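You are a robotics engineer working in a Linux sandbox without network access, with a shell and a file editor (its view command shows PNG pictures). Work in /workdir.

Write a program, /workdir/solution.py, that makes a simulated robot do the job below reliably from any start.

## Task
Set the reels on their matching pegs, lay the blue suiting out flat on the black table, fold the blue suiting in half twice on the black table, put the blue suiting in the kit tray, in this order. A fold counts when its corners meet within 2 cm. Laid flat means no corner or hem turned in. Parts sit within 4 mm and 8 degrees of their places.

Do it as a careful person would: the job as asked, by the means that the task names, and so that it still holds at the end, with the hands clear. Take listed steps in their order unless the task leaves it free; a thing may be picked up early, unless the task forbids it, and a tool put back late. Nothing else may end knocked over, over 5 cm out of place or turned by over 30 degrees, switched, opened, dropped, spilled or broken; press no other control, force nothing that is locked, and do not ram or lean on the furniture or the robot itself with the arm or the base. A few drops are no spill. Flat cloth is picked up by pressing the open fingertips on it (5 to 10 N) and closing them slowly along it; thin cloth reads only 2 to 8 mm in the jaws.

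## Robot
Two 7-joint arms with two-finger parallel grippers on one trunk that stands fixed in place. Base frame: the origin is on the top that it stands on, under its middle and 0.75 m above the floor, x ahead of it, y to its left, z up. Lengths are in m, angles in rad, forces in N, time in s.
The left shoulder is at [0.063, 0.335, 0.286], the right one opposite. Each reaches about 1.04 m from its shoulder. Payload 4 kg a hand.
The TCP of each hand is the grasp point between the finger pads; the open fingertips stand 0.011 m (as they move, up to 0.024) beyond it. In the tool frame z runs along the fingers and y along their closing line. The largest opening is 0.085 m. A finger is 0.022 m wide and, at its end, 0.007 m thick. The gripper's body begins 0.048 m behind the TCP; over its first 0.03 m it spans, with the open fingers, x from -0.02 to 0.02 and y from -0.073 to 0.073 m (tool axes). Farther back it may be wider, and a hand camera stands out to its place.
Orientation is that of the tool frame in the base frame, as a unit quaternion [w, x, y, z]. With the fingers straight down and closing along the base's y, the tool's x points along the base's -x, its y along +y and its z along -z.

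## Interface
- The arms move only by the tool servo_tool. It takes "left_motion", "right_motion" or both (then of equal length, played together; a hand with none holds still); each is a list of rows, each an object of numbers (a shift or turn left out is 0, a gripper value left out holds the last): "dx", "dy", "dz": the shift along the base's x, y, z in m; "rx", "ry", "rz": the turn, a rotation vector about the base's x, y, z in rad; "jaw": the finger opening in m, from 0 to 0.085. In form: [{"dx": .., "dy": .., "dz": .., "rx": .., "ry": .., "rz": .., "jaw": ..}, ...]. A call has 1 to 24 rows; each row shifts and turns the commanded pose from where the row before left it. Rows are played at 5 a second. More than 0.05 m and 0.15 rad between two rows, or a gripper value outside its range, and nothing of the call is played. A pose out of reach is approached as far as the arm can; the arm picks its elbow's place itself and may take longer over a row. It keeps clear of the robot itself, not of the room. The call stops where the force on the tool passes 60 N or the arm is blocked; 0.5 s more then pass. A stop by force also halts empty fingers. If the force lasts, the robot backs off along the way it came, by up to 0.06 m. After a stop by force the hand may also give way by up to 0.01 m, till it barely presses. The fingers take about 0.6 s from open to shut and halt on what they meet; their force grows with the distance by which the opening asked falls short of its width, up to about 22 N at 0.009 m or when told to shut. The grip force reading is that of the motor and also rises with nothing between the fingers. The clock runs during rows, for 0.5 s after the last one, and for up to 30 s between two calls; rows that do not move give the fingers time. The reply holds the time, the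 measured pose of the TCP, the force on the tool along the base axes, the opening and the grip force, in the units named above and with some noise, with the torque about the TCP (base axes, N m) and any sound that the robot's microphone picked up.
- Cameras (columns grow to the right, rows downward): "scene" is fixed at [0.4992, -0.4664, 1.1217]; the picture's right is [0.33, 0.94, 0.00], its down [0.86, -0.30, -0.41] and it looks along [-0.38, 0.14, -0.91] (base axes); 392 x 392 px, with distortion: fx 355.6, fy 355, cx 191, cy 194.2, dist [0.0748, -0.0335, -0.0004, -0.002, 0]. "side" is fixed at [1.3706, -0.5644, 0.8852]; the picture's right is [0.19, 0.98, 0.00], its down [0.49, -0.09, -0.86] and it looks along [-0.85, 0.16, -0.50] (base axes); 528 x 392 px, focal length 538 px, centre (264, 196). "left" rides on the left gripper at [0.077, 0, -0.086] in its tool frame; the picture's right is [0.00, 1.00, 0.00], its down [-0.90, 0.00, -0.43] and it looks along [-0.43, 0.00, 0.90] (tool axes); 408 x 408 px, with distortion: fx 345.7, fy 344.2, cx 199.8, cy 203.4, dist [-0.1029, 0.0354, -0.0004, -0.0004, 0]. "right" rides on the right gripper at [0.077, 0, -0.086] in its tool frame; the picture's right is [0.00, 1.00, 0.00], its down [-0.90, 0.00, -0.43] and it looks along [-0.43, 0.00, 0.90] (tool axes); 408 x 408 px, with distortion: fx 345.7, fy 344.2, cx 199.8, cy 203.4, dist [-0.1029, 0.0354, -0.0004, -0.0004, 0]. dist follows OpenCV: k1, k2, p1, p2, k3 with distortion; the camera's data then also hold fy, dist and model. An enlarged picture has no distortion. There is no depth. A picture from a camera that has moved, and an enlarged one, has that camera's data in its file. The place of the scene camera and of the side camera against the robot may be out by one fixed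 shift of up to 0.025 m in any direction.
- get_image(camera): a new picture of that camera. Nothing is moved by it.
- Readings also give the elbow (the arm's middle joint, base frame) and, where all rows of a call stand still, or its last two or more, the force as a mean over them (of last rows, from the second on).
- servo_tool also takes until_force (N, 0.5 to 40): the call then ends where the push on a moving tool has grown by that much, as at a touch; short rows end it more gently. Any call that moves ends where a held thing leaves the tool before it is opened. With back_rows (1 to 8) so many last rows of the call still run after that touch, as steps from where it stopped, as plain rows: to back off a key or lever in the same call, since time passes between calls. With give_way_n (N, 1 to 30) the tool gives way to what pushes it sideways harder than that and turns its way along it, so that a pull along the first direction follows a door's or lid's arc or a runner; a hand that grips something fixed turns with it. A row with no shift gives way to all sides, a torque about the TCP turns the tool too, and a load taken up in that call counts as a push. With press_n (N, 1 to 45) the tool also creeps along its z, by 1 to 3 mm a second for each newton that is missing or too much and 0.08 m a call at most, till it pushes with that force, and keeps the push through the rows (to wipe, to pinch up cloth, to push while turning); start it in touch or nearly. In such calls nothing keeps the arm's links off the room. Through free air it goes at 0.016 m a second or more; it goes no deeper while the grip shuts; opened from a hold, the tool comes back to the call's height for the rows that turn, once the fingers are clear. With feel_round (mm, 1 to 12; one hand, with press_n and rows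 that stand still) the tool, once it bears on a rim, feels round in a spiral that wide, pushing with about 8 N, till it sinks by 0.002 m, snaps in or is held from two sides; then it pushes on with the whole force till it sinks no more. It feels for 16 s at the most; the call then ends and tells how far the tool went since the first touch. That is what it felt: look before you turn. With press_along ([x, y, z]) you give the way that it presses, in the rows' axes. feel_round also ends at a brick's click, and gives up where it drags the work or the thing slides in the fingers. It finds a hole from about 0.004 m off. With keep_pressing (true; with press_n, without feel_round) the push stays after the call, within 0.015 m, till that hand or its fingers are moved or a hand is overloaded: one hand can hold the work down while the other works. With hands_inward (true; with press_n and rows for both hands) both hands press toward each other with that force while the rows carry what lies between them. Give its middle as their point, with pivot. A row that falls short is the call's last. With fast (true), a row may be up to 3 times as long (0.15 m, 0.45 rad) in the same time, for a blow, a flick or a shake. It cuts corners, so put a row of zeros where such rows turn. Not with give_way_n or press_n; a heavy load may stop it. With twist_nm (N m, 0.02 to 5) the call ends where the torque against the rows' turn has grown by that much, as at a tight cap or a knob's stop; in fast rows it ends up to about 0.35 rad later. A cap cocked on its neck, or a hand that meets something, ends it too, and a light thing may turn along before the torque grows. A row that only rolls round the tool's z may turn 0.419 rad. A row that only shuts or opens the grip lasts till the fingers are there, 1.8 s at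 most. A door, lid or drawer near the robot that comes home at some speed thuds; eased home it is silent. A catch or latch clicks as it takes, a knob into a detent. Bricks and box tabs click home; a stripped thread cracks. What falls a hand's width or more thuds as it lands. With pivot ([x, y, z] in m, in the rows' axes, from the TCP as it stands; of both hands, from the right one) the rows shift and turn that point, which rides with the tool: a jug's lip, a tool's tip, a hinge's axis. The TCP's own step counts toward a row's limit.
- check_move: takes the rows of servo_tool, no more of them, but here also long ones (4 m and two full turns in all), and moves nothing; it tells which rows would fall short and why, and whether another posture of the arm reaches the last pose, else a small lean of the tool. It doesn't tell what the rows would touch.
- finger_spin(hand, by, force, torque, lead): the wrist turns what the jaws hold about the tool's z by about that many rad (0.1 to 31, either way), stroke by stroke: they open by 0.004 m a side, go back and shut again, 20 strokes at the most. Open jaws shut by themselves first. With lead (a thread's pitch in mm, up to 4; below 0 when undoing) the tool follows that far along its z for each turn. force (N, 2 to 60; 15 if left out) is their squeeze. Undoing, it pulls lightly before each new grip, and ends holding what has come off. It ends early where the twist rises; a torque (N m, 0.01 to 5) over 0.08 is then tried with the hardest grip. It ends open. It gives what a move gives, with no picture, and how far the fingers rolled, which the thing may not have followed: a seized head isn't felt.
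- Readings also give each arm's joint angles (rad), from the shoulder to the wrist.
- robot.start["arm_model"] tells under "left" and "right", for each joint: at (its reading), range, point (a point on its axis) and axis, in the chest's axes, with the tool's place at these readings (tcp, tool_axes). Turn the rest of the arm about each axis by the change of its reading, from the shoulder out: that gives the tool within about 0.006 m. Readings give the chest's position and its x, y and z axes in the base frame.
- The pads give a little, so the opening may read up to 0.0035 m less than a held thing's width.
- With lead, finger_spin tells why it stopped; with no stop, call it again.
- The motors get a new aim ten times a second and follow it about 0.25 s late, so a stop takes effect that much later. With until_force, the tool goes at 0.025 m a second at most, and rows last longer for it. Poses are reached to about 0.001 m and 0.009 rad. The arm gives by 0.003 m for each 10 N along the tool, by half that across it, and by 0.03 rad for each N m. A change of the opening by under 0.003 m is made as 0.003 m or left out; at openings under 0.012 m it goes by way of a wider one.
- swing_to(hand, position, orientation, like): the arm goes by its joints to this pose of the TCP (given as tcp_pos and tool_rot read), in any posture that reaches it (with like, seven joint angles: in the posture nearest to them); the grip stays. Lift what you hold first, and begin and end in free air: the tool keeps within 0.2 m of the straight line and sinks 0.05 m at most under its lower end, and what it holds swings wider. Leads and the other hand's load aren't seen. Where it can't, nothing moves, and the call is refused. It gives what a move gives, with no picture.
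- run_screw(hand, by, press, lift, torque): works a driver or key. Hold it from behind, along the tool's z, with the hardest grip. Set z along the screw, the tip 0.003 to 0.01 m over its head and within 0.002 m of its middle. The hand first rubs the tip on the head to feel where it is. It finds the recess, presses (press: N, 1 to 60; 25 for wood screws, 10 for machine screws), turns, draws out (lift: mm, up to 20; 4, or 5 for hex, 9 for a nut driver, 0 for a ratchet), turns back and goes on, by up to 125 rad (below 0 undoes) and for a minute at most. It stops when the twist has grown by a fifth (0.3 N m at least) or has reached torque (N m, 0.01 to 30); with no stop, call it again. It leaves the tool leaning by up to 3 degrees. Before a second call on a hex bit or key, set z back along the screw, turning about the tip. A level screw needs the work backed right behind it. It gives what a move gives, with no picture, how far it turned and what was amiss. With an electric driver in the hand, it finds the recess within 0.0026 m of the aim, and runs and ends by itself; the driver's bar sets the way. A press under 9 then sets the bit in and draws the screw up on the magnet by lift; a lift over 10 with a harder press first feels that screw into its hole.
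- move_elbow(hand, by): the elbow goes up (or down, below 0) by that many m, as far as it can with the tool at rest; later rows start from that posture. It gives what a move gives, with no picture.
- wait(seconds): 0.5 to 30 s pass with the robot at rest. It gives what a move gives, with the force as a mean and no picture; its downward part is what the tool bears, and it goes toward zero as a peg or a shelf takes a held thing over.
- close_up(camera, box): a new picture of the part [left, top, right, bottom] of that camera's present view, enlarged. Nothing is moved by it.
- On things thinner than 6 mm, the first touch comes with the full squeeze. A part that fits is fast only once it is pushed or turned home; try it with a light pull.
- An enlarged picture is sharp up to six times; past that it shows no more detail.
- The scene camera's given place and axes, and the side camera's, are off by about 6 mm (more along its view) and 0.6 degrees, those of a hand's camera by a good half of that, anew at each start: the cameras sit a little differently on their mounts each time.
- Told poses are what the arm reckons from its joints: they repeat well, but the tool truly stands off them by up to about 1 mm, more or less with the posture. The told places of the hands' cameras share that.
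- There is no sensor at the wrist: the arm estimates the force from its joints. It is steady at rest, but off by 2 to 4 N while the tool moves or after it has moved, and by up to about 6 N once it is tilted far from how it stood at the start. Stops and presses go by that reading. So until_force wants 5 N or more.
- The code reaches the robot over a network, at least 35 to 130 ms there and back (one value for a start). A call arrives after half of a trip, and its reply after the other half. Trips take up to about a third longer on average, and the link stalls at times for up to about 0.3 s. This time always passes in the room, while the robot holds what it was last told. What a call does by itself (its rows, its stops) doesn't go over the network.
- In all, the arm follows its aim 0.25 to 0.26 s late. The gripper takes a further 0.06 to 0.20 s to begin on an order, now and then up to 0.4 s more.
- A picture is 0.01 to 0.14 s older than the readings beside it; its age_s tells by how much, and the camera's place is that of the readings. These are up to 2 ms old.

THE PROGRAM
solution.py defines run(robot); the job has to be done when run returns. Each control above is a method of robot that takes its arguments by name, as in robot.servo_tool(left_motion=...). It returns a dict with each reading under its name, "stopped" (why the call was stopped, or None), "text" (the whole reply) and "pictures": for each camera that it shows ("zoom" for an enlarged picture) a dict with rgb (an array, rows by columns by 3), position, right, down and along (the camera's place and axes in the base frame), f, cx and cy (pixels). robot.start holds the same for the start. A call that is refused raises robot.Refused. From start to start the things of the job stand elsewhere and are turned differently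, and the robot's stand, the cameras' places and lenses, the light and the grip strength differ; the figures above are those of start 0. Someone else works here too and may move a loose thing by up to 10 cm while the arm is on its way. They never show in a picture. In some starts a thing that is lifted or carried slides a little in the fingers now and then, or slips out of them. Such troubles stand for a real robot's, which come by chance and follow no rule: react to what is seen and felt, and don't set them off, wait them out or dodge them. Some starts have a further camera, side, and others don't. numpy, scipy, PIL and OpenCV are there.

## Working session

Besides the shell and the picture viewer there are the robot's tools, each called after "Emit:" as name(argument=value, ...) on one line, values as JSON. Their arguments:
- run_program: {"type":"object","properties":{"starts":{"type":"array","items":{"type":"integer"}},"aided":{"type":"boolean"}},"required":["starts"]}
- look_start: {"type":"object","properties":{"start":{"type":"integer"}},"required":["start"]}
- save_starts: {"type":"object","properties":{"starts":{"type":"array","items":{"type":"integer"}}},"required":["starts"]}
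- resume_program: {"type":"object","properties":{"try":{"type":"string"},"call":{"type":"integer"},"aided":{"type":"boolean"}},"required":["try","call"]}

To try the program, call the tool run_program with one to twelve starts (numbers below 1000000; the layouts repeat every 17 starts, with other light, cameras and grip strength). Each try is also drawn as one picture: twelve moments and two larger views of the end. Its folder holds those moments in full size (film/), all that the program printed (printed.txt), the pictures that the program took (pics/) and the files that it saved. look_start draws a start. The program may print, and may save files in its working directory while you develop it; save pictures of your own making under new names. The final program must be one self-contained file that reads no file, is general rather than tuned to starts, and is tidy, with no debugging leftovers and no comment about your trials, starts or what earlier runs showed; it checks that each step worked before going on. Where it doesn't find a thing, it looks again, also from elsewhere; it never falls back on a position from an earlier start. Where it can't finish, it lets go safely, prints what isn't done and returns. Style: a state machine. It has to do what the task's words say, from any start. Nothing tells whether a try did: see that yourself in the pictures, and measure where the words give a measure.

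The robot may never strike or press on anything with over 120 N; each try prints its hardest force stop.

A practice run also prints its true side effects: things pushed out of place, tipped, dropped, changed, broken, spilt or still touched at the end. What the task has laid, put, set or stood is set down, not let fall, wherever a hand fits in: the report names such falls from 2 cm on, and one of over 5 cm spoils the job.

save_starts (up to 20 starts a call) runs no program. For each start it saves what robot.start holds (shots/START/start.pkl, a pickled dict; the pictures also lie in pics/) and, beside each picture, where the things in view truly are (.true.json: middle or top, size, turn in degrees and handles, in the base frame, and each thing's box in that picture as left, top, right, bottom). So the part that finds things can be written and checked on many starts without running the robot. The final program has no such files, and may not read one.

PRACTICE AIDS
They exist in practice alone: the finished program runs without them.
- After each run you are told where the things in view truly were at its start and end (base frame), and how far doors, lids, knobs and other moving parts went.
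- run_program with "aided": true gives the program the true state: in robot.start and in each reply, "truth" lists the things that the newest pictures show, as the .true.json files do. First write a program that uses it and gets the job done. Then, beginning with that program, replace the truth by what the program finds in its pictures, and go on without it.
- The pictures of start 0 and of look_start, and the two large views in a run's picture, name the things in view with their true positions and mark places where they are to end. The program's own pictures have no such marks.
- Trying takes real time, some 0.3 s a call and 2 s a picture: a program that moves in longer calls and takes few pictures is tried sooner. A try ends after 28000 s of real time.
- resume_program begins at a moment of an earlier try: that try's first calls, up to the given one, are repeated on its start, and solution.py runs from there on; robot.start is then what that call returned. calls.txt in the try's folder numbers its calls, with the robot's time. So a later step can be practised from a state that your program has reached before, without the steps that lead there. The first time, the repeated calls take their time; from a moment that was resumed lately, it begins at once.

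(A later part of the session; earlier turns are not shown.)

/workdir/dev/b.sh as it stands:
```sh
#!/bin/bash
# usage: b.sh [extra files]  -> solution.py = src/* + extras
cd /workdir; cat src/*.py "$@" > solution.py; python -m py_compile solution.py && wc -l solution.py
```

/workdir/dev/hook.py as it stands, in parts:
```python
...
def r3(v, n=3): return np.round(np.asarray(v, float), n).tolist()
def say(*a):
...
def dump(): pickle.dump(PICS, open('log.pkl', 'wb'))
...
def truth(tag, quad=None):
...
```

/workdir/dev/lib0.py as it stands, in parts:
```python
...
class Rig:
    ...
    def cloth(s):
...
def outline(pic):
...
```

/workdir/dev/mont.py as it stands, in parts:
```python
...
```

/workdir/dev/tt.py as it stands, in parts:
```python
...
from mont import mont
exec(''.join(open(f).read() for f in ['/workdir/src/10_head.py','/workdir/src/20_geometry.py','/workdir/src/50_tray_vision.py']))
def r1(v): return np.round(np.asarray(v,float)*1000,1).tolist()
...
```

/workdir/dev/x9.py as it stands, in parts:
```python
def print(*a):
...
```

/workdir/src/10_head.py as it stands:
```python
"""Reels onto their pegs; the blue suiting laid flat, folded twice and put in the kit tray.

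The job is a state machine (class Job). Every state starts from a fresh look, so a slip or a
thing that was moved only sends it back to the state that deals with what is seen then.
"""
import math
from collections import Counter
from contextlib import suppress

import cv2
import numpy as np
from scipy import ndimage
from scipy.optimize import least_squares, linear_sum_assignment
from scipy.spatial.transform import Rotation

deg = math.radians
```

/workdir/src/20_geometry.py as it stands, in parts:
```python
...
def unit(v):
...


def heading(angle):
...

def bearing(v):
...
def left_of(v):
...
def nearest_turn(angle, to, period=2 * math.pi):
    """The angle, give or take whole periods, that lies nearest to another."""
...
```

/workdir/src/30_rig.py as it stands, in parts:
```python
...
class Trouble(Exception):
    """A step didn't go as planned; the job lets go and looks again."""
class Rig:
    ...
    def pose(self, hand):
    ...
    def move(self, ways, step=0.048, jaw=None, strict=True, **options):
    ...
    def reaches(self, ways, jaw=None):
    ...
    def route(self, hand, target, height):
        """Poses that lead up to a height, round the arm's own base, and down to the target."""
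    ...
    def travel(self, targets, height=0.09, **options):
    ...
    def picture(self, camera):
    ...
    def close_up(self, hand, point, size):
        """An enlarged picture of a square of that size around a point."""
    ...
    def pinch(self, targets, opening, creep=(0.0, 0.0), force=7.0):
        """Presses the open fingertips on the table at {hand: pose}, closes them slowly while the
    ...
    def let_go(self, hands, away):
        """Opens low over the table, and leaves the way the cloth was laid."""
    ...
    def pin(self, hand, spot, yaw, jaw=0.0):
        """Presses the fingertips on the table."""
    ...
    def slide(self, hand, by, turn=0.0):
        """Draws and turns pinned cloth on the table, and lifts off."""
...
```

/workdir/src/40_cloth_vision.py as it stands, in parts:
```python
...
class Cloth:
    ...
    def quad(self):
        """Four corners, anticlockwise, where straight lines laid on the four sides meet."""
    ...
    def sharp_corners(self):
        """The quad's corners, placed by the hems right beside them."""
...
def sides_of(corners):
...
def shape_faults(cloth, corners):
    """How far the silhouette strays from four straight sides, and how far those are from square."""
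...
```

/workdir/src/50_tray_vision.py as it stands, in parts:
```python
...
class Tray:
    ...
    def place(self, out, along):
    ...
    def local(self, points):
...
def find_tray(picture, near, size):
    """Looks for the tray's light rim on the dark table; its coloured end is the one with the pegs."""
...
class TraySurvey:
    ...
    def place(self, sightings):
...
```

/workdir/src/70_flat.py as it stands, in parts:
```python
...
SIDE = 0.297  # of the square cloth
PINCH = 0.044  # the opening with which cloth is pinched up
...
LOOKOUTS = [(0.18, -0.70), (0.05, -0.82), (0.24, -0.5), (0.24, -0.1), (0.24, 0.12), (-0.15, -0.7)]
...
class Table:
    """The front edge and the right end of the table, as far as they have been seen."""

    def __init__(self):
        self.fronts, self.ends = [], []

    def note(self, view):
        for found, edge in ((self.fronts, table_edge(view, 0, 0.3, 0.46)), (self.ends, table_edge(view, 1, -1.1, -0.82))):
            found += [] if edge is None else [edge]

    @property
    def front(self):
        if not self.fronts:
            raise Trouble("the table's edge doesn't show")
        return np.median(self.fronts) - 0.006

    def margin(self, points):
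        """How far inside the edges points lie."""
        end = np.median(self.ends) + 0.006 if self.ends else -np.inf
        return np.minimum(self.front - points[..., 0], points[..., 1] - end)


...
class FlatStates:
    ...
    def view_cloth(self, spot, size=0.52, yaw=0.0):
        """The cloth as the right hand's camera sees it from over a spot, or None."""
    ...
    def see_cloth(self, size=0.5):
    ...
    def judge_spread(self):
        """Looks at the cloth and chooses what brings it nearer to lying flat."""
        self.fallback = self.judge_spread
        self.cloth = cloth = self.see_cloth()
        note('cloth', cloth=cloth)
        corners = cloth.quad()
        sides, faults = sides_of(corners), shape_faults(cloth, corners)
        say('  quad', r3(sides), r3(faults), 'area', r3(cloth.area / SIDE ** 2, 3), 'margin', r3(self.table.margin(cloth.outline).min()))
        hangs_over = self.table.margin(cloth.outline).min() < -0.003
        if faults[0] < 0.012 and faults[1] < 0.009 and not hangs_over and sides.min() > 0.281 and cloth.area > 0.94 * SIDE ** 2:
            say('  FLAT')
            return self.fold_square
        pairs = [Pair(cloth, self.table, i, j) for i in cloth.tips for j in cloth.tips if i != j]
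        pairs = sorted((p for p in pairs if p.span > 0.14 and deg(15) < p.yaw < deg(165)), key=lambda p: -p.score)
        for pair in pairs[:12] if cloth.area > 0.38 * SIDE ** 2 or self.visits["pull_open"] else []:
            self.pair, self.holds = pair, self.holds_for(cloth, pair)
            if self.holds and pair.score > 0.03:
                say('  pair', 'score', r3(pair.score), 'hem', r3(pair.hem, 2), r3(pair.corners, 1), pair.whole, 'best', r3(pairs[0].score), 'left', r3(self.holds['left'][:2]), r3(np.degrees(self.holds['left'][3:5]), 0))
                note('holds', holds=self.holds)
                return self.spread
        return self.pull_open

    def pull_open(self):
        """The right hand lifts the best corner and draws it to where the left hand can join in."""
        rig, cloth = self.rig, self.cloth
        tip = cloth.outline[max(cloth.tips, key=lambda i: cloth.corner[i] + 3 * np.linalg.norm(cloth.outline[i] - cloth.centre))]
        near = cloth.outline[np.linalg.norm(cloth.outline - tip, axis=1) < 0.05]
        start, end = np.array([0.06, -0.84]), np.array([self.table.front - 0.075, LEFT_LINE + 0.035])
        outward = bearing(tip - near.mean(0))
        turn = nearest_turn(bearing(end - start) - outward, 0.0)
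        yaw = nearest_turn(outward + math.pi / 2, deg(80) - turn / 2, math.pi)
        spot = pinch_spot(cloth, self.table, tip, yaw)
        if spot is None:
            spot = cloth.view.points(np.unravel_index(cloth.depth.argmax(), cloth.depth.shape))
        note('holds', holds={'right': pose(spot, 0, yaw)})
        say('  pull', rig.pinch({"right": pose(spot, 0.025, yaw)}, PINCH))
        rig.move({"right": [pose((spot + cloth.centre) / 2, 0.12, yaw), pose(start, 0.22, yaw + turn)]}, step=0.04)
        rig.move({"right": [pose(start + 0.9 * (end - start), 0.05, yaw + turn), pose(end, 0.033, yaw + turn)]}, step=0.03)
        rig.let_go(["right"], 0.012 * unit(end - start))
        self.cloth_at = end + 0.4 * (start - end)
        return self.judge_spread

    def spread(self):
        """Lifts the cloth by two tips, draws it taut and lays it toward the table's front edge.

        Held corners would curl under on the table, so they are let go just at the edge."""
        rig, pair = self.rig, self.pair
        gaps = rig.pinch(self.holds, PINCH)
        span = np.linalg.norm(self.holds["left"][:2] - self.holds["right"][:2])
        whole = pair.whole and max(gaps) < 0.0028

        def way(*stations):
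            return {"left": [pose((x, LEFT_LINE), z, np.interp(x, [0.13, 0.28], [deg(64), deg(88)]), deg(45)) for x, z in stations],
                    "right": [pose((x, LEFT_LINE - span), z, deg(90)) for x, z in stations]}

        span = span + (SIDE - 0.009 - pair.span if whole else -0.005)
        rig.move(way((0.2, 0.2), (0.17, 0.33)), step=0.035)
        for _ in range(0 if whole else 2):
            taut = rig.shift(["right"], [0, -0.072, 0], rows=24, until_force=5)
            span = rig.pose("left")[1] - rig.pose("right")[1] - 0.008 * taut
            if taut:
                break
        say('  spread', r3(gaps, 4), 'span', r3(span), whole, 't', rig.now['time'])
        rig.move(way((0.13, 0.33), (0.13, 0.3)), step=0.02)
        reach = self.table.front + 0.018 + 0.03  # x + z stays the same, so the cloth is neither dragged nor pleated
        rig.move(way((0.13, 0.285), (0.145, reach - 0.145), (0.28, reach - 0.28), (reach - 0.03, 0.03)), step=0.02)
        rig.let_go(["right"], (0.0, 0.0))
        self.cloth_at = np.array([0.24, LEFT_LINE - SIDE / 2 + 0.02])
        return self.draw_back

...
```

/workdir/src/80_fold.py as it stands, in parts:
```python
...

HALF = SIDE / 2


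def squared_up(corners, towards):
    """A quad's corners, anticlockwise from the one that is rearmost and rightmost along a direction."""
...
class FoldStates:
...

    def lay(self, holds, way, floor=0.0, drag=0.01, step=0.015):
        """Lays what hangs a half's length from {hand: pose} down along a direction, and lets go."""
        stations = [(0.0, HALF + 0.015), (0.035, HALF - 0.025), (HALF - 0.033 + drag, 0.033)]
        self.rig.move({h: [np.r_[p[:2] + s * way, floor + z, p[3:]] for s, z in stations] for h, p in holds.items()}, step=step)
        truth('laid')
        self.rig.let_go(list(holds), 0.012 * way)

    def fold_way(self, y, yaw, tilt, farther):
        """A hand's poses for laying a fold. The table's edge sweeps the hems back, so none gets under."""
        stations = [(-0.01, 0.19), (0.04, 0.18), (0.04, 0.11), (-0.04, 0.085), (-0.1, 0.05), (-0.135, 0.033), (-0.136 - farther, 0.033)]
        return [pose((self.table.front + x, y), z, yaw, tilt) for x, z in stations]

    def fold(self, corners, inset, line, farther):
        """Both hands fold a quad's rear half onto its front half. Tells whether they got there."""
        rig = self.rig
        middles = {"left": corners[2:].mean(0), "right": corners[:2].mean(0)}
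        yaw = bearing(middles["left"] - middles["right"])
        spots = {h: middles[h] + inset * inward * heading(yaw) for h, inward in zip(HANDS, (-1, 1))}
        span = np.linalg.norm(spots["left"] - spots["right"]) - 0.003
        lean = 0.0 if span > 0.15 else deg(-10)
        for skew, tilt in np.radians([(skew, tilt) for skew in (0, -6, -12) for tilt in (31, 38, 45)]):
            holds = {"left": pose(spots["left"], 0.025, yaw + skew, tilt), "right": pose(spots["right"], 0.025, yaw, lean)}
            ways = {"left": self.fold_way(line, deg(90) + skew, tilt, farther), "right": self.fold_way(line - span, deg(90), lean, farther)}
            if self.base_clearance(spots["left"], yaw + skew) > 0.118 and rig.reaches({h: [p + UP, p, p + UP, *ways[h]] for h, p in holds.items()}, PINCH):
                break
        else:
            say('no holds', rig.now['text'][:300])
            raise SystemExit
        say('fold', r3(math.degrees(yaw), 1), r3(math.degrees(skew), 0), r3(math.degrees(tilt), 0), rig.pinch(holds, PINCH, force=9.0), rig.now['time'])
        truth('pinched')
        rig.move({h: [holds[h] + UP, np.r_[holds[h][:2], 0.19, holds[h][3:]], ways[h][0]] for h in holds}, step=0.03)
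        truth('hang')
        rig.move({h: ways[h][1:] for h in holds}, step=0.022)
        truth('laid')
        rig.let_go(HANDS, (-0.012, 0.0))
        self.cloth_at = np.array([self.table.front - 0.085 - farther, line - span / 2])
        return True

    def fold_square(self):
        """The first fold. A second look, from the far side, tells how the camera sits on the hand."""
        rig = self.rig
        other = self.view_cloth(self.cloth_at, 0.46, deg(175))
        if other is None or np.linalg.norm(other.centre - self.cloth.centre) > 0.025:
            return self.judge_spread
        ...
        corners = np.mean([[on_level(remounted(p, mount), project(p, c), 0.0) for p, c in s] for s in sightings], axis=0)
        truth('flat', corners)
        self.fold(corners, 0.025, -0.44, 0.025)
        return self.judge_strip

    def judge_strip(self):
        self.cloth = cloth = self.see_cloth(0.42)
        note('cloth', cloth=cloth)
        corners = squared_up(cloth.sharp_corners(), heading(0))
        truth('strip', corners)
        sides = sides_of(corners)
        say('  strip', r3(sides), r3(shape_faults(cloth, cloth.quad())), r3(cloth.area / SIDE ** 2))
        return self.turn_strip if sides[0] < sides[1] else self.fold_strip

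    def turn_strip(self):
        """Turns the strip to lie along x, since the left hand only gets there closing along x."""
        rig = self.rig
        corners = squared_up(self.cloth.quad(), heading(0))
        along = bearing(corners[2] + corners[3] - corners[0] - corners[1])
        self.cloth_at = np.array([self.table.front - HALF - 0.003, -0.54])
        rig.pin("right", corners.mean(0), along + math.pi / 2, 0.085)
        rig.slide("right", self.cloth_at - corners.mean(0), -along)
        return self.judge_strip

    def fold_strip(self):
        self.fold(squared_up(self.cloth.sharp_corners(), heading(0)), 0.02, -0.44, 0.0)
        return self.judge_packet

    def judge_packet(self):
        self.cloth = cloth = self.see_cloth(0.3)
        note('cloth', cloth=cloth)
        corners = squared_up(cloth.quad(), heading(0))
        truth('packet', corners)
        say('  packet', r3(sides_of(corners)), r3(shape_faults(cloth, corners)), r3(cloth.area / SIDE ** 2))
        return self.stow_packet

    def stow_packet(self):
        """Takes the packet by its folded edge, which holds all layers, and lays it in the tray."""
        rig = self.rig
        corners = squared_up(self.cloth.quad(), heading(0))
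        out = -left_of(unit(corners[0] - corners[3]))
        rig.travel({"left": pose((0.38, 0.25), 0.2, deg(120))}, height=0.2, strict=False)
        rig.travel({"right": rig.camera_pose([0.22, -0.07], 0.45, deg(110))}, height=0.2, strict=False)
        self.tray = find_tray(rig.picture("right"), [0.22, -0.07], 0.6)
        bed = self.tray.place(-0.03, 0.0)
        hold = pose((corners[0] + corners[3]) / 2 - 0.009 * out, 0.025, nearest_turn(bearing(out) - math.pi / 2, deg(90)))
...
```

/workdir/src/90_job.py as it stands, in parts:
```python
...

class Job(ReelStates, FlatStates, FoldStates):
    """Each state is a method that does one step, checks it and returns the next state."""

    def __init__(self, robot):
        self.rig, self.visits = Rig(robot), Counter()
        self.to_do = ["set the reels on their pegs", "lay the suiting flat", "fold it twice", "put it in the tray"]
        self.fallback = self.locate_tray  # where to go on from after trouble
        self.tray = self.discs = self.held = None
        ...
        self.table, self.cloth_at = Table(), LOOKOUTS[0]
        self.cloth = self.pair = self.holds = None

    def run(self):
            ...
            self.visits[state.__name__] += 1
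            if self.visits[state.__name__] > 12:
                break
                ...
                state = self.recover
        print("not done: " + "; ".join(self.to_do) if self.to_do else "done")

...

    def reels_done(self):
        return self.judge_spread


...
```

```bash
cd /workdir; python - <<'E'
import re
s=open('src/80_fold.py').read()
a=s.index('    def lay(self'); b=s.index('    def fold_way')
s=s[:a]+s[b:]
s=s.replace('''        """Both hands fold a quad's rear half onto its front half. Tells whether they got there."""''','''        """Both hands fold a quad's rear half onto its front half."""''')
s=s.replace('''            say('no holds', rig.now['text'][:300])
            raise SystemExit
''','''            say('no holds', rig.now['text'][:300])
            raise Trouble("the hands don't reach the fold line")
''')
s=s.replace('''line - span / 2])
        return True
''','''line - span / 2])
''')
s=s.replace('''        truth('flat', corners)
''','''        truth('flat', corners)
        self.done = 2
''')
a=s.index('    def judge_strip')
s=s[:a]+'''    def judge_strip(self):
        self.fallback = self.judge_strip
        self.cloth = cloth = self.see_cloth(0.42)
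        note('cloth', cloth=cloth)
        corners = squared_up(cloth.sharp_corners(), heading(0))
        truth('strip', corners)
        sides, faults = sides_of(corners), shape_faults(cloth, cloth.quad())
        say('  strip', r3(sides), r3(faults), r3(cloth.area / SIDE ** 2))
        widths, lengths = np.sort(sides).reshape(2, 2)
        if np.abs(widths - FOLDED).max() > 0.008 or lengths.min() < 0.282 or max(faults[:2]) > 0.011:
            return self.unfold
        along = corners[1] + corners[2] - corners[0] - corners[3]
        placed = sides[0] > sides[1] and abs(bearing(along)) < deg(8) and np.linalg.norm(corners.mean(0) - self.strip_place()) < 0.025
        return self.fold_strip if placed else self.turn_strip

    def strip_place(self):
        return np.array([self.table.front - HALF - 0.003, -0.54])

    def turn_strip(self):
        """Turns the strip to lie along x, since the left hand only gets there closing along x."""
        rig = self.rig
        corners = self.cloth.quad()
        along = nearest_turn(bearing(max(corners - np.roll(corners, 1, 0), key=np.linalg.norm)), deg(45), math.pi)
        self.cloth_at = self.strip_place()
        rig.pin("right", corners.mean(0), along + math.pi / 2, 0.085)
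        rig.slide("right", self.cloth_at - corners.mean(0), -along)
        return self.judge_strip

    def fold_strip(self):
        self.fold(squared_up(self.cloth.sharp_corners(), heading(0)), 0.02, -0.44, 0.0)
        return self.judge_packet

    def is_packet(self, cloth):
        corners = squared_up(cloth.quad(), heading(0))
        sides, faults = sides_of(corners), shape_faults(cloth, corners)
        truth('packet', corners)
        say('  packet', r3(sides), r3(faults), r3(cloth.area / SIDE ** 2), 't', self.rig.now['time'])
        return np.abs(sides - FOLDED).max() < 0.014 and max(faults[:2]) < 0.013

    def judge_packet(self):
        self.fallback = self.judge_packet
        self.cloth = self.see_cloth(0.3)
        note('cloth', cloth=self.cloth)
        if not self.is_packet(self.cloth):
            return self.unfold
        self.done = 3
        study(self)
        return self.stow_packet

    def unfold(self):
        """A fold whose corners don't meet is opened again."""
        self.done, self.fallback = 1, self.judge_spread
        return self.pull_open

    def tray_way(self):
        """The right hand's poses for laying the packet in over a wall, which sweeps the hems back."""
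        tray, stations = self.tray, [(-0.025, 0.2), (-0.025, 0.165), (0.02, 0.152), (0.06, 0.122), (0.11, 0.075), (0.155, 0.043), (0.18, 0.038)]
        for way in sorted((tray.out, tray.along, -tray.along), key=lambda w: w[0]):
            for shy in (0.0, 0.012, 0.024):
                wall = tray.bed + shy * unit(tray.bed - self.rig.base["right"]) - 0.112 * way
                poses = [pose(wall + s * way, z, nearest_turn(bearing(way) + math.pi / 2, deg(230))) for s, z in stations]
                if self.rig.reaches({"right": self.rig.route("right", poses[0], 0.2) + poses[1:] + [poses[-1] + [*(0.02 * way), 0.05, 0, 0, 0]]}):
                    say('  way', r3(way), shy)
                    return poses, way
        raise Trouble("the hand doesn't reach into the tray")

    def stow_packet(self):
        """Takes the packet by its folded edge, which holds all layers, and lays it in the tray."""
        rig = self.rig
        corners = squared_up(self.cloth.quad(), heading(0))
        out = -left_of(unit(corners[0] - corners[3]))
        rig.travel({"left": LEFT_PARK}, height=0.2, strict=False)
        hold = pose((corners[0] + corners[3]) / 2 - 0.009 * out, 0.025, nearest_turn(bearing(out) + math.pi / 2, deg(270)))
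        say('stow', rig.pinch({"right": hold}, 0.042, -0.021 * out), rig.now['time'])
        truth('pinched')
        rig.move({"right": [hold + [*(-0.05 * out), 0.06, 0, 0, 0], hold + [*(-0.09 * out), 0.19, 0, 0, 0]]}, step=0.025)
        truth('hang')
        self.cloth_at = self.tray.bed
        rig.travel({"right": pose(self.tray.bed + [0.09, 0.05], 0.3, deg(270))}, height=0.2, step=0.03)
        tray = find_tray(rig.picture("right"), self.tray.centre, 0.6)
        say('  tray', tray and r3(tray.bed), r3(self.tray.bed))
        if tray is not None and np.linalg.norm(tray.bed - self.tray.bed) > 0.012:
            self.tray = tray
        poses, way = self.tray_way()
        rig.move({"right": poses[:2]}, step=0.025)
        truth('carried')
        rig.move({"right": poses[2:]}, step=0.018)
        truth('laid')
        rig.let_go(["right"], 0.008 * way)
        return self.judge_tray

    def judge_tray(self):
        self.cloth = cloth = self.view_cloth(self.tray.bed, 0.34, deg(200))
        truth('tray')
        if cloth is not None:
            note('cloth', cloth=cloth)
            self.is_packet(cloth)
            say('  in tray', r3(self.tray.local(cloth.quad())))
        study(self)
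        self.done = 4
        return None
'''
s=s.replace("HALF = SIDE / 2\n","HALF = SIDE / 2\nFOLDED = 0.145  # what a side measures when it is folded in half\nLEFT_PARK = pose((0.36, 0.28), 0.22, deg(120))\n")
open('src/80_fold.py','w').write(s)

s=open('src/50_tray_vision.py').read()
s=s.replace('''    @property
    def pegs(self):''','''    @property
    def bed(self):
        """The middle of the compartment that is free for the cloth."""
        return self.place(-0.03, 0.0)

    @property
    def pegs(self):''')
open('src/50_tray_vision.py','w').write(s)

s=open('src/90_job.py').read()
s=s.replace('''        self.to_do = ["set the reels on their pegs", "lay the suiting flat", "fold it twice", "put it in the tray"]
''','''        self.done = 0  # how many of the steps hold
''')
s=s.replace('''

class Job(''','''
STEPS = ["set the reels on their pegs", "lay the suiting flat", "fold it twice", "put it in the tray"]
MOST_VISITS = 30  # of any one state
TIME_LIMIT = 3000.0


class Job(''')
s=s.replace("if self.visits[state.__name__] > 12:","if self.visits[state.__name__] > MOST_VISITS or self.rig.now[\"time\"] > TIME_LIMIT:")
s=s.replace('''print("not done: " + "; ".join(self.to_do) if self.to_do else "done")''','''print("not done: " + "; ".join(STEPS[self.done:]) if STEPS[self.done:] else "done")''')
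s=s.replace('''    def reels_done(self):
        return''','''    def reels_done(self):
        self.done = 1
        return''')
s=s.replace("self.cloth = self.pair = self.holds = None","self.cloth = self.pair = self.holds = None\n        self.spreads = None  # since the cloth was last pulled open")
open('src/90_job.py','w').write(s)

s=open('src/70_flat.py').read()
s=s.replace('''        for pair in pairs[:12] if cloth.area > 0.38 * SIDE ** 2 or self.visits["pull_open"] else []:''','''        promising = self.spreads == 0 or cloth.area > 0.38 * SIDE ** 2 and (self.spreads or 0) < 5
        for pair in pairs[:12] if promising else []:''')
s=s.replace('''        rig, cloth = self.rig, self.cloth
        tip = cloth.outline[max''','''        rig, cloth, self.spreads = self.rig, self.cloth, 0
        tip = cloth.outline[max''')
s=s.replace('''        gaps = rig.pinch(self.holds, PINCH)
''','''        self.spreads = (self.spreads or 0) + 1
        gaps = rig.pinch(self.holds, PINCH)
''')
open('src/70_flat.py','w').write(s)
E
cat >> dev/hook.py <<'E'
def study(job):
    """extra looks at the open corner of a packet"""
    rig = job.rig
    if job.cloth is None: return
    c = squared_up(job.cloth.quad(), heading(0))
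    yaw = rig.pose('right')[3]
    try:
        rig.tag = 'study'
        rig.close_up('right', [*c[1], 0.004], 0.16)
        rig.travel({'right': pose(c[1] + [0.05, -0.03], 0.15, deg(160), 0.0)}, height=0.15, strict=False)
        rig.close_up('right', [*c[1], 0.004], 0.12)
    except Trouble as t: say('study', t)
    rig.tag = ''
E
cat > dev/x3.py <<'E'
def run(robot):
    global TIME_LIMIT, LOOKOUTS
    TIME_LIMIT = 520; LOOKOUTS = LOOKOUTS[:4]
    job = Job(robot)
    try: job.run()
    finally:
        say(dict(job.visits), job.rig.now['time'])
        dump()
E
dev/b.sh dev/hook.py dev/x3.py
```

```text
1343 solution.py
```

Emit:
run_program(starts=[401,402,403,404,405,406,407,408,409,410,411,412], aided=true)

```text
start 401: the program ran to its end; ended at 533 s after 250 calls; force stops 0; side effects: none; picture: runs/039_start401/film.png
truly, at the start (base frame, m): kit tray middle [0.232, -0.002, 0.02], turned 5.0 degrees; cream thread reel middle [0.288, -0.067, 0.031], turned 5.0 degrees; teal thread reel middle [0.183, -0.068, 0.031], turned 5.0 degrees; orange thread reel middle [0.189, 0.014, 0.031], turned 5.0 degrees; purple thread reel middle [0.287, 0.016, 0.031], turned 5.0 degrees; blue suiting middle [0.02, -0.748, 0.014], its own corners [[-0.062, -0.771, 0.0], [-0.029, -0.649, 0.0], [-0.01, -0.704, 0.012], [0.107, -0.856, 0.0]], 30% lying open; black table top [-0.057, -0.128, 0.0], turned 90.0 degrees; kit tray top [0.235, -0.032, 0.005], turned 5.0 degrees
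truly, at the end (base frame, m): kit tray middle [0.232, -0.001, 0.02], turned 5.0 degrees; cream thread reel middle [0.14, 0.102, 0.031], turned 6.0 degrees; teal thread reel middle [0.195, 0.108, 0.031], turned 6.0 degrees; orange thread reel middle [0.25, 0.113, 0.031], turned 13.0 degrees; purple thread reel middle [0.305, 0.117, 0.031], turned 6.0 degrees; blue suiting middle [0.201, -0.602, 0.002], its own corners [[0.054, -0.751, 0.0], [0.076, -0.462, 0.004], [0.345, -0.455, 0.002], [0.351, -0.743, 0.004]], 96% lying open; black table top [-0.057, -0.128, 0.0], turned 90.0 degrees; kit tray top [0.235, -0.032, 0.005], turned 5.0 degrees; small card sheet middle [-0.107, -0.345, 0.0], its own corners [[0.025, -0.47, 0.0], [-0.034, -0.179, 0.0], [-0.24, -0.221, 0.001], [-0.18, -0.512, 0.0]], 100% lying open; large card sheet middle [-0.27, -0.354, 0.036], its own corners [[-0.086, -0.502, 0.001], [-0.111, -0.2, 0.005], [-0.486, -0.221, 0.057], [-0.4, -0.519, 0.052]], 100% lying open
not done: lay the suiting flat; fold it twice; put it in the tray

start 402: the program ran to its end; ended at 532 s after 247 calls; force stops 0; side effects: suiting blue is still touched; picture: runs/039_start402/film.png
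truly, at the start (base frame, m): kit tray middle [0.227, -0.012, 0.02], turned -4.0 degrees; cream thread reel middle [0.271, -0.086, 0.031], turned -4.0 degrees; teal thread reel middle [0.167, -0.07, 0.031], turned -4.0 degrees; orange thread reel middle [0.187, 0.011, 0.031], turned -4.0 degrees; purple thread reel middle [0.284, -0.005, 0.031], turned -4.0 degrees; blue suiting middle [0.1, -0.777, 0.016], its own corners [[0.012, -0.791, 0.001], [0.039, -0.688, 0.0], [0.064, -0.714, 0.003], [0.182, -0.885, 0.003]], 27% lying open; black table top [-0.057, -0.129, 0.0], turned 90.0 degrees; kit tray top [0.225, -0.043, 0.005], turned -4.0 degrees
truly, at the end (base frame, m): kit tray middle [0.227, -0.012, 0.02], turned -4.0 degrees; cream thread reel middle [0.153, 0.107, 0.031], turned -6.0 degrees; teal thread reel middle [0.209, 0.102, 0.031], turned -12.0 degrees; orange thread reel middle [0.263, 0.098, 0.031], turned -5.0 degrees; purple thread reel middle [0.317, 0.093, 0.031], turned -5.0 degrees; blue suiting middle [0.289, -0.579, 0.002], its own corners [[0.162, -0.422, 0.0], [0.366, -0.481, 0.001], [0.374, -0.736, 0.003], [0.158, -0.694, 0.025]], 81% lying open; black table top [-0.057, -0.129, 0.0], turned 90.0 degrees; kit tray top [0.225, -0.043, 0.005], turned -4.0 degrees
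not done: lay the suiting flat; fold it twice; put it in the tray

start 403: the program ran to its end; ended at 545 s after 257 calls; force stops 0; side effects: none; picture: runs/039_start403/film.png
truly, at the start (base frame, m): kit tray middle [0.235, -0.017, 0.02], turned -169.0 degrees; cream thread reel middle [0.173, 0.042, 0.031], turned -169.0 degrees; teal thread reel middle [0.277, 0.054, 0.031], turned -169.0 degrees; orange thread reel middle [0.28, -0.029, 0.031], turned -169.0 degrees; purple thread reel middle [0.182, -0.039, 0.031], turned -169.0 degrees; blue suiting middle [0.078, -0.797, 0.014], its own corners [[-0.003, -0.819, 0.0], [0.004, -0.716, 0.0], [0.021, -0.757, 0.008], [0.194, -0.855, 0.0]], 28% lying open; black table top [-0.057, -0.129, 0.0], turned 90.0 degrees; kit tray top [0.229, 0.013, 0.005], turned -169.0 degrees
truly, at the end (base frame, m): kit tray middle [0.235, -0.017, 0.02], turned -169.0 degrees; cream thread reel middle [0.337, -0.111, 0.031], turned -167.0 degrees; teal thread reel middle [0.283, -0.122, 0.031], turned -168.0 degrees; orange thread reel middle [0.229, -0.133, 0.031], turned -168.0 degrees; purple thread reel middle [0.175, -0.143, 0.031], turned -168.0 degrees; blue suiting middle [0.269, -0.557, 0.002], its own corners [[0.337, -0.708, 0.001], [0.331, -0.704, 0.0], [0.336, -0.408, 0.002], [0.33, -0.422, 0.005]], 50% lying open; black table top [-0.057, -0.129, 0.0], turned 90.0 degrees; kit tray top [0.229, 0.013, 0.005], turned -169.0 degrees; small card sheet middle [-0.107, -0.345, 0.0], its own corners [[0.025, -0.47, 0.0], [-0.034, -0.179, 0.0], [-0.24, -0.221, 0.001], [-0.18, -0.512, 0.0]], 100% lying open; narrow cloth offcut middle [-0.065, -0.171, 0.001], its own corners [[0.006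, -0.225, 0.001], [-0.049, -0.122, 0.002], [-0.132, -0.151, 0.0], [-0.134, -0.205, 0.012]], 100% lying open
not done: fold it twice; put it in the tray

start 404: the program ran to its end; ended at 529 s after 247 calls; force stops 0; side effects: none; picture: runs/039_start404/film.png
truly, at the start (base frame, m): kit tray middle [0.204, -0.096, 0.02], turned -172.0 degrees; cream thread reel middle [0.144, -0.034, 0.031], turned -172.0 degrees; teal thread reel middle [0.249, -0.027, 0.031], turned -172.0 degrees; orange thread reel middle [0.248, -0.11, 0.031], turned -172.0 degrees; purple thread reel middle [0.15, -0.116, 0.031], turned -172.0 degrees; blue suiting middle [0.028, -0.827, 0.015], its own corners [[-0.064, -0.821, 0.001], [0.007, -0.726, 0.0], [0.001, -0.757, 0.011], [0.103, -0.94, -0.003]], 28% lying open; black table top [-0.057, -0.128, 0.0], turned 90.0 degrees; kit tray top [0.2, -0.066, 0.005], turned -172.0 degrees
truly, at the end (base frame, m): kit tray middle [0.204, -0.096, 0.02], turned -172.0 degrees; cream thread reel middle [0.302, -0.195, 0.031], turned -171.0 degrees; teal thread reel middle [0.248, -0.203, 0.031], turned -170.0 degrees; orange thread reel middle [0.194, -0.211, 0.031], turned -170.0 degrees; purple thread reel middle [0.138, -0.219, 0.031], turned -170.0 degrees; blue suiting middle [0.227, -0.597, 0.002], its own corners [[0.104, -0.727, 0.0], [0.353, -0.74, 0.01], [0.383, -0.462, 0.0], [0.101, -0.508, 0.0]], 87% lying open; black table top [-0.057, -0.128, 0.0], turned 90.0 degrees; kit tray top [0.2, -0.066, 0.005], turned -172.0 degrees; small card sheet middle [-0.107, -0.345, 0.0], its own corners [[0.025, -0.47, 0.0], [-0.034, -0.179, 0.0], [-0.24, -0.221, 0.001], [-0.18, -0.512, 0.0]], 100%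 lying open
draw_back: the right hand fell short of its pose
not done: lay the suiting flat; fold it twice; put it in the tray

start 405: the program ran to its end; ended at 526 s after 246 calls; force stops 0; side effects: none; picture: runs/039_start405/film.png
truly, at the start (base frame, m): kit tray middle [0.193, -0.047, 0.02], turned 8.0 degrees; cream thread reel middle [0.252, -0.109, 0.031], turned 8.0 degrees; teal thread reel middle [0.147, -0.116, 0.031], turned 8.0 degrees; orange thread reel middle [0.149, -0.033, 0.031], turned 8.0 degrees; purple thread reel middle [0.247, -0.027, 0.031], turned 8.0 degrees; blue suiting middle [0.05, -0.819, 0.014], its own corners [[-0.032, -0.841, 0.003], [-0.03, -0.749, 0.012], [-0.005, -0.76, 0.01], [0.165, -0.864, 0.001]], 28% lying open; black table top [-0.057, -0.129, 0.0], turned 90.0 degrees; kit tray top [0.197, -0.077, 0.005], turned 8.0 degrees
truly, at the end (base frame, m): kit tray middle [0.193, -0.047, 0.02], turned 8.0 degrees; cream thread reel middle [0.096, 0.053, 0.031], turned 8.0 degrees; teal thread reel middle [0.15, 0.059, 0.031], turned 9.0 degrees; orange thread reel middle [0.205, 0.067, 0.031], turned 10.0 degrees; purple thread reel middle [0.259, 0.076, 0.031], turned 9.0 degrees; blue suiting middle [0.273, -0.538, -0.001], its own corners [[0.139, -0.389, 0.0], [0.162, -0.641, 0.0], [0.39, -0.69, -0.028], [0.386, -0.415, -0.041]], 84% lying open; black table top [-0.057, -0.129, 0.0], turned 90.0 degrees; kit tray top [0.197, -0.077, 0.005], turned 8.0 degrees; small card sheet middle [-0.107, -0.345, 0.0], its own corners [[0.025, -0.47, 0.0], [-0.034, -0.179, 0.0], [-0.24, -0.221, 0.001], [-0.18, -0.512, 0.0]], 100% lying open; narrow cloth offcut middle [-0.065, -0.171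, 0.001], its own corners [[0.006, -0.225, 0.001], [-0.049, -0.122, 0.002], [-0.132, -0.151, 0.0], [-0.134, -0.205, 0.012]], 100% lying open
draw_back: too little of the suiting lies on the table
pull_open: the right hand fell short of its pose
draw_back: too little of the suiting lies on the table
draw_back: too little of the suiting lies on the table
not done: lay the suiting flat; fold it twice; put it in the tray

start 406: the program ran to its end; ended at 365 s after 176 calls; force stops 0; side effects: none; picture: runs/039_start406/film.png
truly, at the start (base frame, m): kit tray middle [0.219, -0.066, 0.02], turned 11.0 degrees; cream thread reel middle [0.281, -0.125, 0.031], turned 11.0 degrees; teal thread reel middle [0.177, -0.137, 0.031], turned 11.0 degrees; orange thread reel middle [0.174, -0.054, 0.031], turned 11.0 degrees; purple thread reel middle [0.272, -0.044, 0.031], turned 11.0 degrees; blue suiting middle [0.103, -0.827, 0.013], its own corners [[0.011, -0.819, 0.0], [0.063, -0.729, 0.0], [0.069, -0.783, 0.008], [0.19, -0.947, -0.003]], 32% lying open; black table top [-0.057, -0.128, 0.0], turned 90.0 degrees; kit tray top [0.225, -0.096, 0.005], turned 11.0 degrees
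truly, at the end (base frame, m): kit tray middle [0.219, -0.066, 0.02], turned 11.0 degrees; cream thread reel middle [0.116, 0.028, 0.031], turned 13.0 degrees; teal thread reel middle [0.17, 0.039, 0.031], turned 13.0 degrees; orange thread reel middle [0.224, 0.049, 0.031], turned 12.0 degrees; purple thread reel middle [0.278, 0.06, 0.031], turned 12.0 degrees; blue suiting middle [0.205, -0.052, 0.01], its own corners [[0.28, -0.122, 0.006], [0.29, -0.1, 0.005], [0.287, -0.109, 0.012], [0.266, -0.109, 0.018]], 26% lying open; black table top [-0.057, -0.128, 0.0], turned 90.0 degrees; kit tray top [0.225, -0.096, 0.005], turned 11.0 degrees; narrow cloth offcut middle [-0.065, -0.171, 0.001], its own corners [[0.005, -0.225, 0.001], [-0.049, -0.122, 0.002], [-0.132, -0.151, 0.0], [-0.134, -0.205, 0.012]], 100% lying open
done

start 407: the program ran to its end; ended at 528 s after 250 calls; force stops 0; side effects: none; picture: runs/039_start407/film.png
truly, at the start (base frame, m): kit tray middle [0.234, -0.107, 0.02], turned 1.0 degrees; cream thread reel middle [0.286, -0.176, 0.031], turned 1.0 degrees; teal thread reel middle [0.18, -0.17, 0.031], turned 1.0 degrees; orange thread reel middle [0.192, -0.088, 0.031], turned 1.0 degrees; purple thread reel middle [0.29, -0.094, 0.031], turned 1.0 degrees; blue suiting middle [0.036, -0.708, 0.012], its own corners [[-0.044, -0.736, 0.0], [-0.028, -0.631, 0.0], [0.005, -0.647, 0.034], [0.156, -0.796, 0.0]], 35% lying open; black table top [-0.057, -0.128, 0.0], turned 90.0 degrees; kit tray top [0.235, -0.137, 0.005], turned 1.0 degrees
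truly, at the end (base frame, m): kit tray middle [0.234, -0.107, 0.02], turned 1.0 degrees; cream thread reel middle [0.148, 0.003, 0.031], turned 1.0 degrees; teal thread reel middle [0.204, 0.005, 0.031], turned 1.0 degrees; orange thread reel middle [0.259, 0.005, 0.031], turned 2.0 degrees; purple thread reel middle [0.315, 0.007, 0.031], turned 1.0 degrees; blue suiting middle [0.264, -0.552, 0.001], its own corners [[0.165, -0.419, 0.012], [0.109, -0.683, 0.0], [0.395, -0.702, -0.02], [0.348, -0.475, 0.017]], 86% lying open; black table top [-0.057, -0.128, 0.0], turned 90.0 degrees; kit tray top [0.235, -0.137, 0.005], turned 1.0 degrees; small card sheet middle [-0.107, -0.345, 0.0], its own corners [[0.025, -0.47, 0.0], [-0.034, -0.179, 0.0], [-0.24, -0.221, 0.001], [-0.18, -0.512, 0.0]], 100% lying open; narrow cloth offcut middle [-0.065, -0.171, 0.001], its own corners [[0.005, -0.225, 0.001], [-0.049, -0.122, 0.002], [-0.132, -0.151, 0.0], [-0.134, -0.205, 0.012]], 100% lying open; large card sheet middle [-0.27, -0.354, 0.036], its own corners [[-0.086, -0.502, 0.001], [-0.111, -0.2, 0.005], [-0.486, -0.221, 0.057], [-0.4, -0.519, 0.052]], 100% lying open
not done: lay the suiting flat; fold it twice; put it in the tray

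start 408: the program ran to its end; ended at 523 s after 237 calls; force stops 0; side effects: suiting blue is still touched; picture: runs/039_start408/film.png
truly, at the start (base frame, m): kit tray middle [0.19, -0.056, 0.02], turned -4.0 degrees; cream thread reel middle [0.235, -0.129, 0.031], turned -4.0 degrees; teal thread reel middle [0.131, -0.114, 0.031], turned -4.0 degrees; orange thread reel middle [0.149, -0.033, 0.031], turned -4.0 degrees; purple thread reel middle [0.246, -0.048, 0.031], turned -4.0 degrees; blue suiting middle [0.043, -0.79, 0.013], its own corners [[-0.052, -0.8, 0.0], [-0.028, -0.708, 0.0], [0.006, -0.696, 0.003], [0.137, -0.892, 0.0]], 33% lying open; black table top [-0.057, -0.129, 0.0], turned 90.0 degrees; kit tray top [0.188, -0.086, 0.005], turned -4.0 degrees
truly, at the end (base frame, m): kit tray middle [0.19, -0.056, 0.02], turned -4.0 degrees; cream thread reel middle [0.115, 0.061, 0.031], turned -4.0 degrees; teal thread reel middle [0.17, 0.058, 0.031], turned -5.0 degrees; orange thread reel middle [0.225, 0.054, 0.031], turned -4.0 degrees; purple thread reel middle [0.279, 0.05, 0.031], turned -5.0 degrees; blue suiting middle [0.395, -0.53, -0.037], its own corners [[0.449, -0.498, -0.025], [0.407, -0.471, 0.0], [0.437, -0.514, -0.144], [0.378, -0.559, -0.162]], 11% lying open; black table top [-0.057, -0.129, 0.0], turned 90.0 degrees; kit tray top [0.188, -0.087, 0.005], turned -4.0 degrees
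pull_open: the right hand fell short of its pose
draw_back: too little of the suiting lies on the table
pull_open: the right hand fell short of its pose
draw_back: too little of the suiting lies on the table
draw_back: too little of the suiting lies on the table
draw_back: too little of the suiting lies on the table
not done: lay the suiting flat; fold it twice; put it in the tray

start 409: the program ran to its end; ended at 523 s after 248 calls; force stops 0; side effects: none; picture: runs/039_start409/film.png
truly, at the start (base frame, m): kit tray middle [0.199, -0.074, 0.02], turned 3.0 degrees; cream thread reel middle [0.252, -0.142, 0.031], turned 3.0 degrees; teal thread reel middle [0.147, -0.139, 0.031], turned 3.0 degrees; orange thread reel middle [0.156, -0.056, 0.031], turned 3.0 degrees; purple thread reel middle [0.254, -0.06, 0.031], turned 3.0 degrees; blue suiting middle [0.022, -0.807, 0.014], its own corners [[-0.07, -0.821, 0.0], [-0.019, -0.708, 0.0], [-0.008, -0.748, 0.003], [0.101, -0.916, 0.0]], 28% lying open; black table top [-0.057, -0.129, 0.0], turned 90.0 degrees; kit tray top [0.2, -0.105, 0.005], turned 3.0 degrees
truly, at the end (base frame, m): kit tray middle [0.199, -0.073, 0.02], turned 3.0 degrees; cream thread reel middle [0.112, 0.035, 0.031], turned 3.0 degrees; teal thread reel middle [0.168, 0.038, 0.031], turned 3.0 degrees; orange thread reel middle [0.221, 0.04, 0.031], turned 3.0 degrees; purple thread reel middle [0.276, 0.043, 0.031], turned 3.0 degrees; blue suiting middle [0.231, -0.611, 0.003], its own corners [[0.149, -0.753, 0.0], [0.352, -0.729, 0.009], [0.369, -0.46, 0.004], [0.124, -0.516, 0.023]], 84% lying open; black table top [-0.057, -0.129, 0.0], turned 90.0 degrees; kit tray top [0.201,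 -0.104, 0.005], turned 3.0 degrees
not done: lay the suiting flat; fold it twice; put it in the tray

start 410: the program ran to its end; ended at 535 s after 247 calls; force stops 0; side effects: suiting blue is still touched; picture: runs/039_start410/film.png
truly, at the start (base frame, m): kit tray middle [0.221, -0.154, 0.02], turned 89.0 degrees; cream thread reel middle [0.292, -0.105, 0.031], turned 89.0 degrees; teal thread reel middle [0.283, -0.21, 0.031], turned 89.0 degrees; orange thread reel middle [0.201, -0.196, 0.031], turned 89.0 degrees; purple thread reel middle [0.21, -0.098, 0.031], turned 89.0 degrees; blue suiting middle [0.09, -0.758, 0.013], its own corners [[0.029, -0.821, 0.004], [0.01, -0.695, 0.014], [0.05, -0.722, 0.02], [0.215, -0.829, 0.0]], 32% lying open; black table top [-0.057, -0.128, 0.0], turned 90.0 degrees; kit tray top [0.252, -0.155, 0.005], turned 89.0 degrees
truly, at the end (base frame, m): kit tray middle [0.221, -0.154, 0.02], turned 89.0 degrees; cream thread reel middle [0.108, -0.235, 0.031], turned 89.0 degrees; teal thread reel middle [0.108, -0.181, 0.031], turned 90.0 degrees; orange thread reel middle [0.109, -0.126, 0.031], turned 89.0 degrees; purple thread reel middle [0.11, -0.071, 0.031], turned 89.0 degrees; blue suiting middle [0.334, -0.545, 0.004], its own corners [[0.164, -0.635, 0.0], [0.312, -0.441, 0.0], [0.401, -0.492, -0.012], [0.375, -0.699, 0.003]], 58% lying open; black table top [-0.057, -0.128, 0.0], turned 90.0 degrees; kit tray top [0.252, -0.155, 0.005], turned 89.0 degrees
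draw_back: too little of the suiting lies on the table
not done: lay the suiting flat; fold it twice; put it in the tray

start 411: the program ran to its end; ended at 531 s after 245 calls; force stops 0; side effects: none; picture: runs/039_start411/film.png
truly, at the start (base frame, m): kit tray middle [0.226, -0.1, 0.02], turned 172.0 degrees; cream thread reel middle [0.186, -0.023, 0.031], turned 172.0 degrees; teal thread reel middle [0.289, -0.047, 0.031], turned 172.0 degrees; orange thread reel middle [0.264, -0.126, 0.031], turned 172.0 degrees; purple thread reel middle [0.169, -0.104, 0.031], turned 172.0 degrees; blue suiting middle [0.095, -0.826, 0.014], its own corners [[0.006, -0.848, 0.002], [0.021, -0.738, 0.0], [0.055, -0.762, 0.001], [0.211, -0.891, 0.0]], 29% lying open; black table top [-0.057, -0.129, 0.0], turned 90.0 degrees; kit tray top [0.23, -0.07, 0.005], turned 172.0 degrees
truly, at the end (base frame, m): kit tray middle [0.226, -0.1, 0.02], turned 172.0 degrees; cream thread reel middle [0.291, -0.223, 0.031], turned 170.0 degrees; teal thread reel middle [0.236, -0.215, 0.031], turned 170.0 degrees; orange thread reel middle [0.183, -0.207, 0.031], turned 171.0 degrees; purple thread reel middle [0.127, -0.199, 0.031], turned 170.0 degrees; blue suiting middle [0.24, -0.578, 0.003], its own corners [[0.385, -0.496, 0.0], [0.385, -0.692, -0.005], [0.098, -0.718, 0.0], [0.155, -0.546, 0.0]], 76% lying open; black table top [-0.057, -0.129, 0.0], turned 90.0 degrees; kit tray top [0.23, -0.07, 0.005], turned 172.0 degrees; small card sheet middle [-0.107, -0.345, 0.0], its own corners [[0.025, -0.47, 0.0], [-0.034, -0.179, 0.0], [-0.24, -0.221, 0.001], [-0.18, -0.512, 0.0]], 100% lying open; large card sheet middle [-0.27, -0.354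, 0.036], its own corners [[-0.086, -0.502, 0.001], [-0.111, -0.2, 0.005], [-0.486, -0.221, 0.057], [-0.4, -0.52, 0.052]], 100% lying open
not done: lay the suiting flat; fold it twice; put it in the tray

start 412: the program ran to its end; ended at 537 s after 253 calls; force stops 0; side effects: suiting blue is still touched; picture: runs/039_start412/film.png
truly, at the start (base frame, m): kit tray middle [0.22, -0.07, 0.02], turned -2.0 degrees; cream thread reel middle [0.268, -0.142, 0.031], turned -2.0 degrees; teal thread reel middle [0.163, -0.131, 0.031], turned -2.0 degrees; orange thread reel middle [0.179, -0.049, 0.031], turned -2.0 degrees; purple thread reel middle [0.277, -0.06, 0.031], turned -2.0 degrees; blue suiting middle [0.092, -0.765, 0.012], its own corners [[0.01, -0.77, 0.0], [0.044, -0.674, 0.0], [0.104, -0.668, 0.036], [0.184, -0.881, 0.0]], 37% lying open; black table top [-0.057, -0.129, 0.0], turned 90.0 degrees; kit tray top [0.219, -0.101, 0.005], turned -2.0 degrees
truly, at the end (base frame, m): kit tray middle [0.22, -0.07, 0.02], turned -2.0 degrees; cream thread reel middle [0.141, 0.044, 0.031], turned -2.0 degrees; teal thread reel middle [0.196, 0.043, 0.031], turned -2.0 degrees; orange thread reel middle [0.251, 0.041, 0.031], turned -1.0 degrees; purple thread reel middle [0.306, 0.04, 0.031], turned -2.0 degrees; blue suiting middle [0.279, -0.615, -0.002], its own corners [[0.39, -0.758, -0.046], [0.394, -0.475, 0.001], [0.136, -0.466, 0.0], [0.168, -0.757, 0.0]], 87% lying open; black table top [-0.057, -0.129, 0.0], turned 90.0 degrees; kit tray top [0.219, -0.101, 0.005], turned -2.0 degrees
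not done: lay the suiting flat; fold it twice; put it in the tray
```

```bash
cd /workdir; for s in 401 402 403 404 405 406 407 408 409 410 411 412; do echo -n "$s: "; awk '/^look/{o=$4} /quad/{printf "%s ", o} /pull/{printf "P "} /FLAT/{printf "FLAT "} /  spread/{printf ($6=="True"||$7=="True")?"W ":"s "} /untwist/{printf "u "} /too little/{printf "! "} /strip \[/&&!/T/{printf "strip "} /packet \[/&&!/T/{printf "packet "}' runs/039_start$s/log.txt; echo; done; PACK= python dev/tc.py 14 0.5 039 401,402,404,407,409,412
```

```text
401: u 0.3 P 0.84 s u 0.97 FLAT u u strip P 0.33 s 0.84 W u 0.98 FLAT u strip P 0.45 s 0.48 W u 0.6 W P 
402: u 0.27 P u 0.63 s u 0.95 s u 0.74 s u u 0.65 s u 0.74 s u 0.77 P 0.37 s u 0.75 s 0.6 W P 
403: u 0.28 P u 0.64 s 0.83 s u 0.81 s u u 0.92 s u u 0.77 s u 0.97 P u 0.54 s u u 0.95 s 0.98 FLAT u P 
404: u 0.28 P u 0.45 s u 0.27 P 0.34 s 0.53 s u 0.68 s u u 0.86 s 0.94 W u 0.91 P 0.48 W P 
405: 0.28 P 0.52 s u 0.97 FLAT u strip u strip packet P u 0.23 s 0.2 u 0.2 s u 0.25 P u 0.35 s 0.24 P u 0.42 s P 
406: u 0.32 P u 0.72 s u u 0.87 s u u 0.97 FLAT u strip u strip packet u packet P 
407: u 0.35 P 0.64 s u 0.97 W 0.98 W u 0.96 W u 0.97 W 0.98 P u 0.37 s 0.64 s u 0.93 s P 
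408: u 0.33 P u 0.49 s u 0.97 FLAT u u strip u 0.49 s u 0.49 s 0.2 u 0.2 s 0.2 P 0.36 s 0.22 P u 0.35 s P 
409: u 0.28 P u 0.47 s 0.91 W u 0.98 FLAT u strip P 0.33 s 0.8 s u 0.83 s 0.86 s u 0.87 W 0.84 P 
410: u 0.32 P u 0.72 s 0.89 W u 0.98 FLAT u strip u strip packet P u 0.31 s 0.19 P u 0.37 s u 0.63 s u 0.58 s P 
411: u 0.29 P 0.69 s u 0.74 s u u 0.93 W 0.99 FLAT u strip strip packet P u 0.32 s 0.52 s u 0.78 s P 
412: u 0.37 P u 0.69 W 0.95 W u 0.96 W u 0.98 FLAT u u strip P 0.37 s 0.89 W u 0.82 W 0.91 W u 0.96 W P 
```

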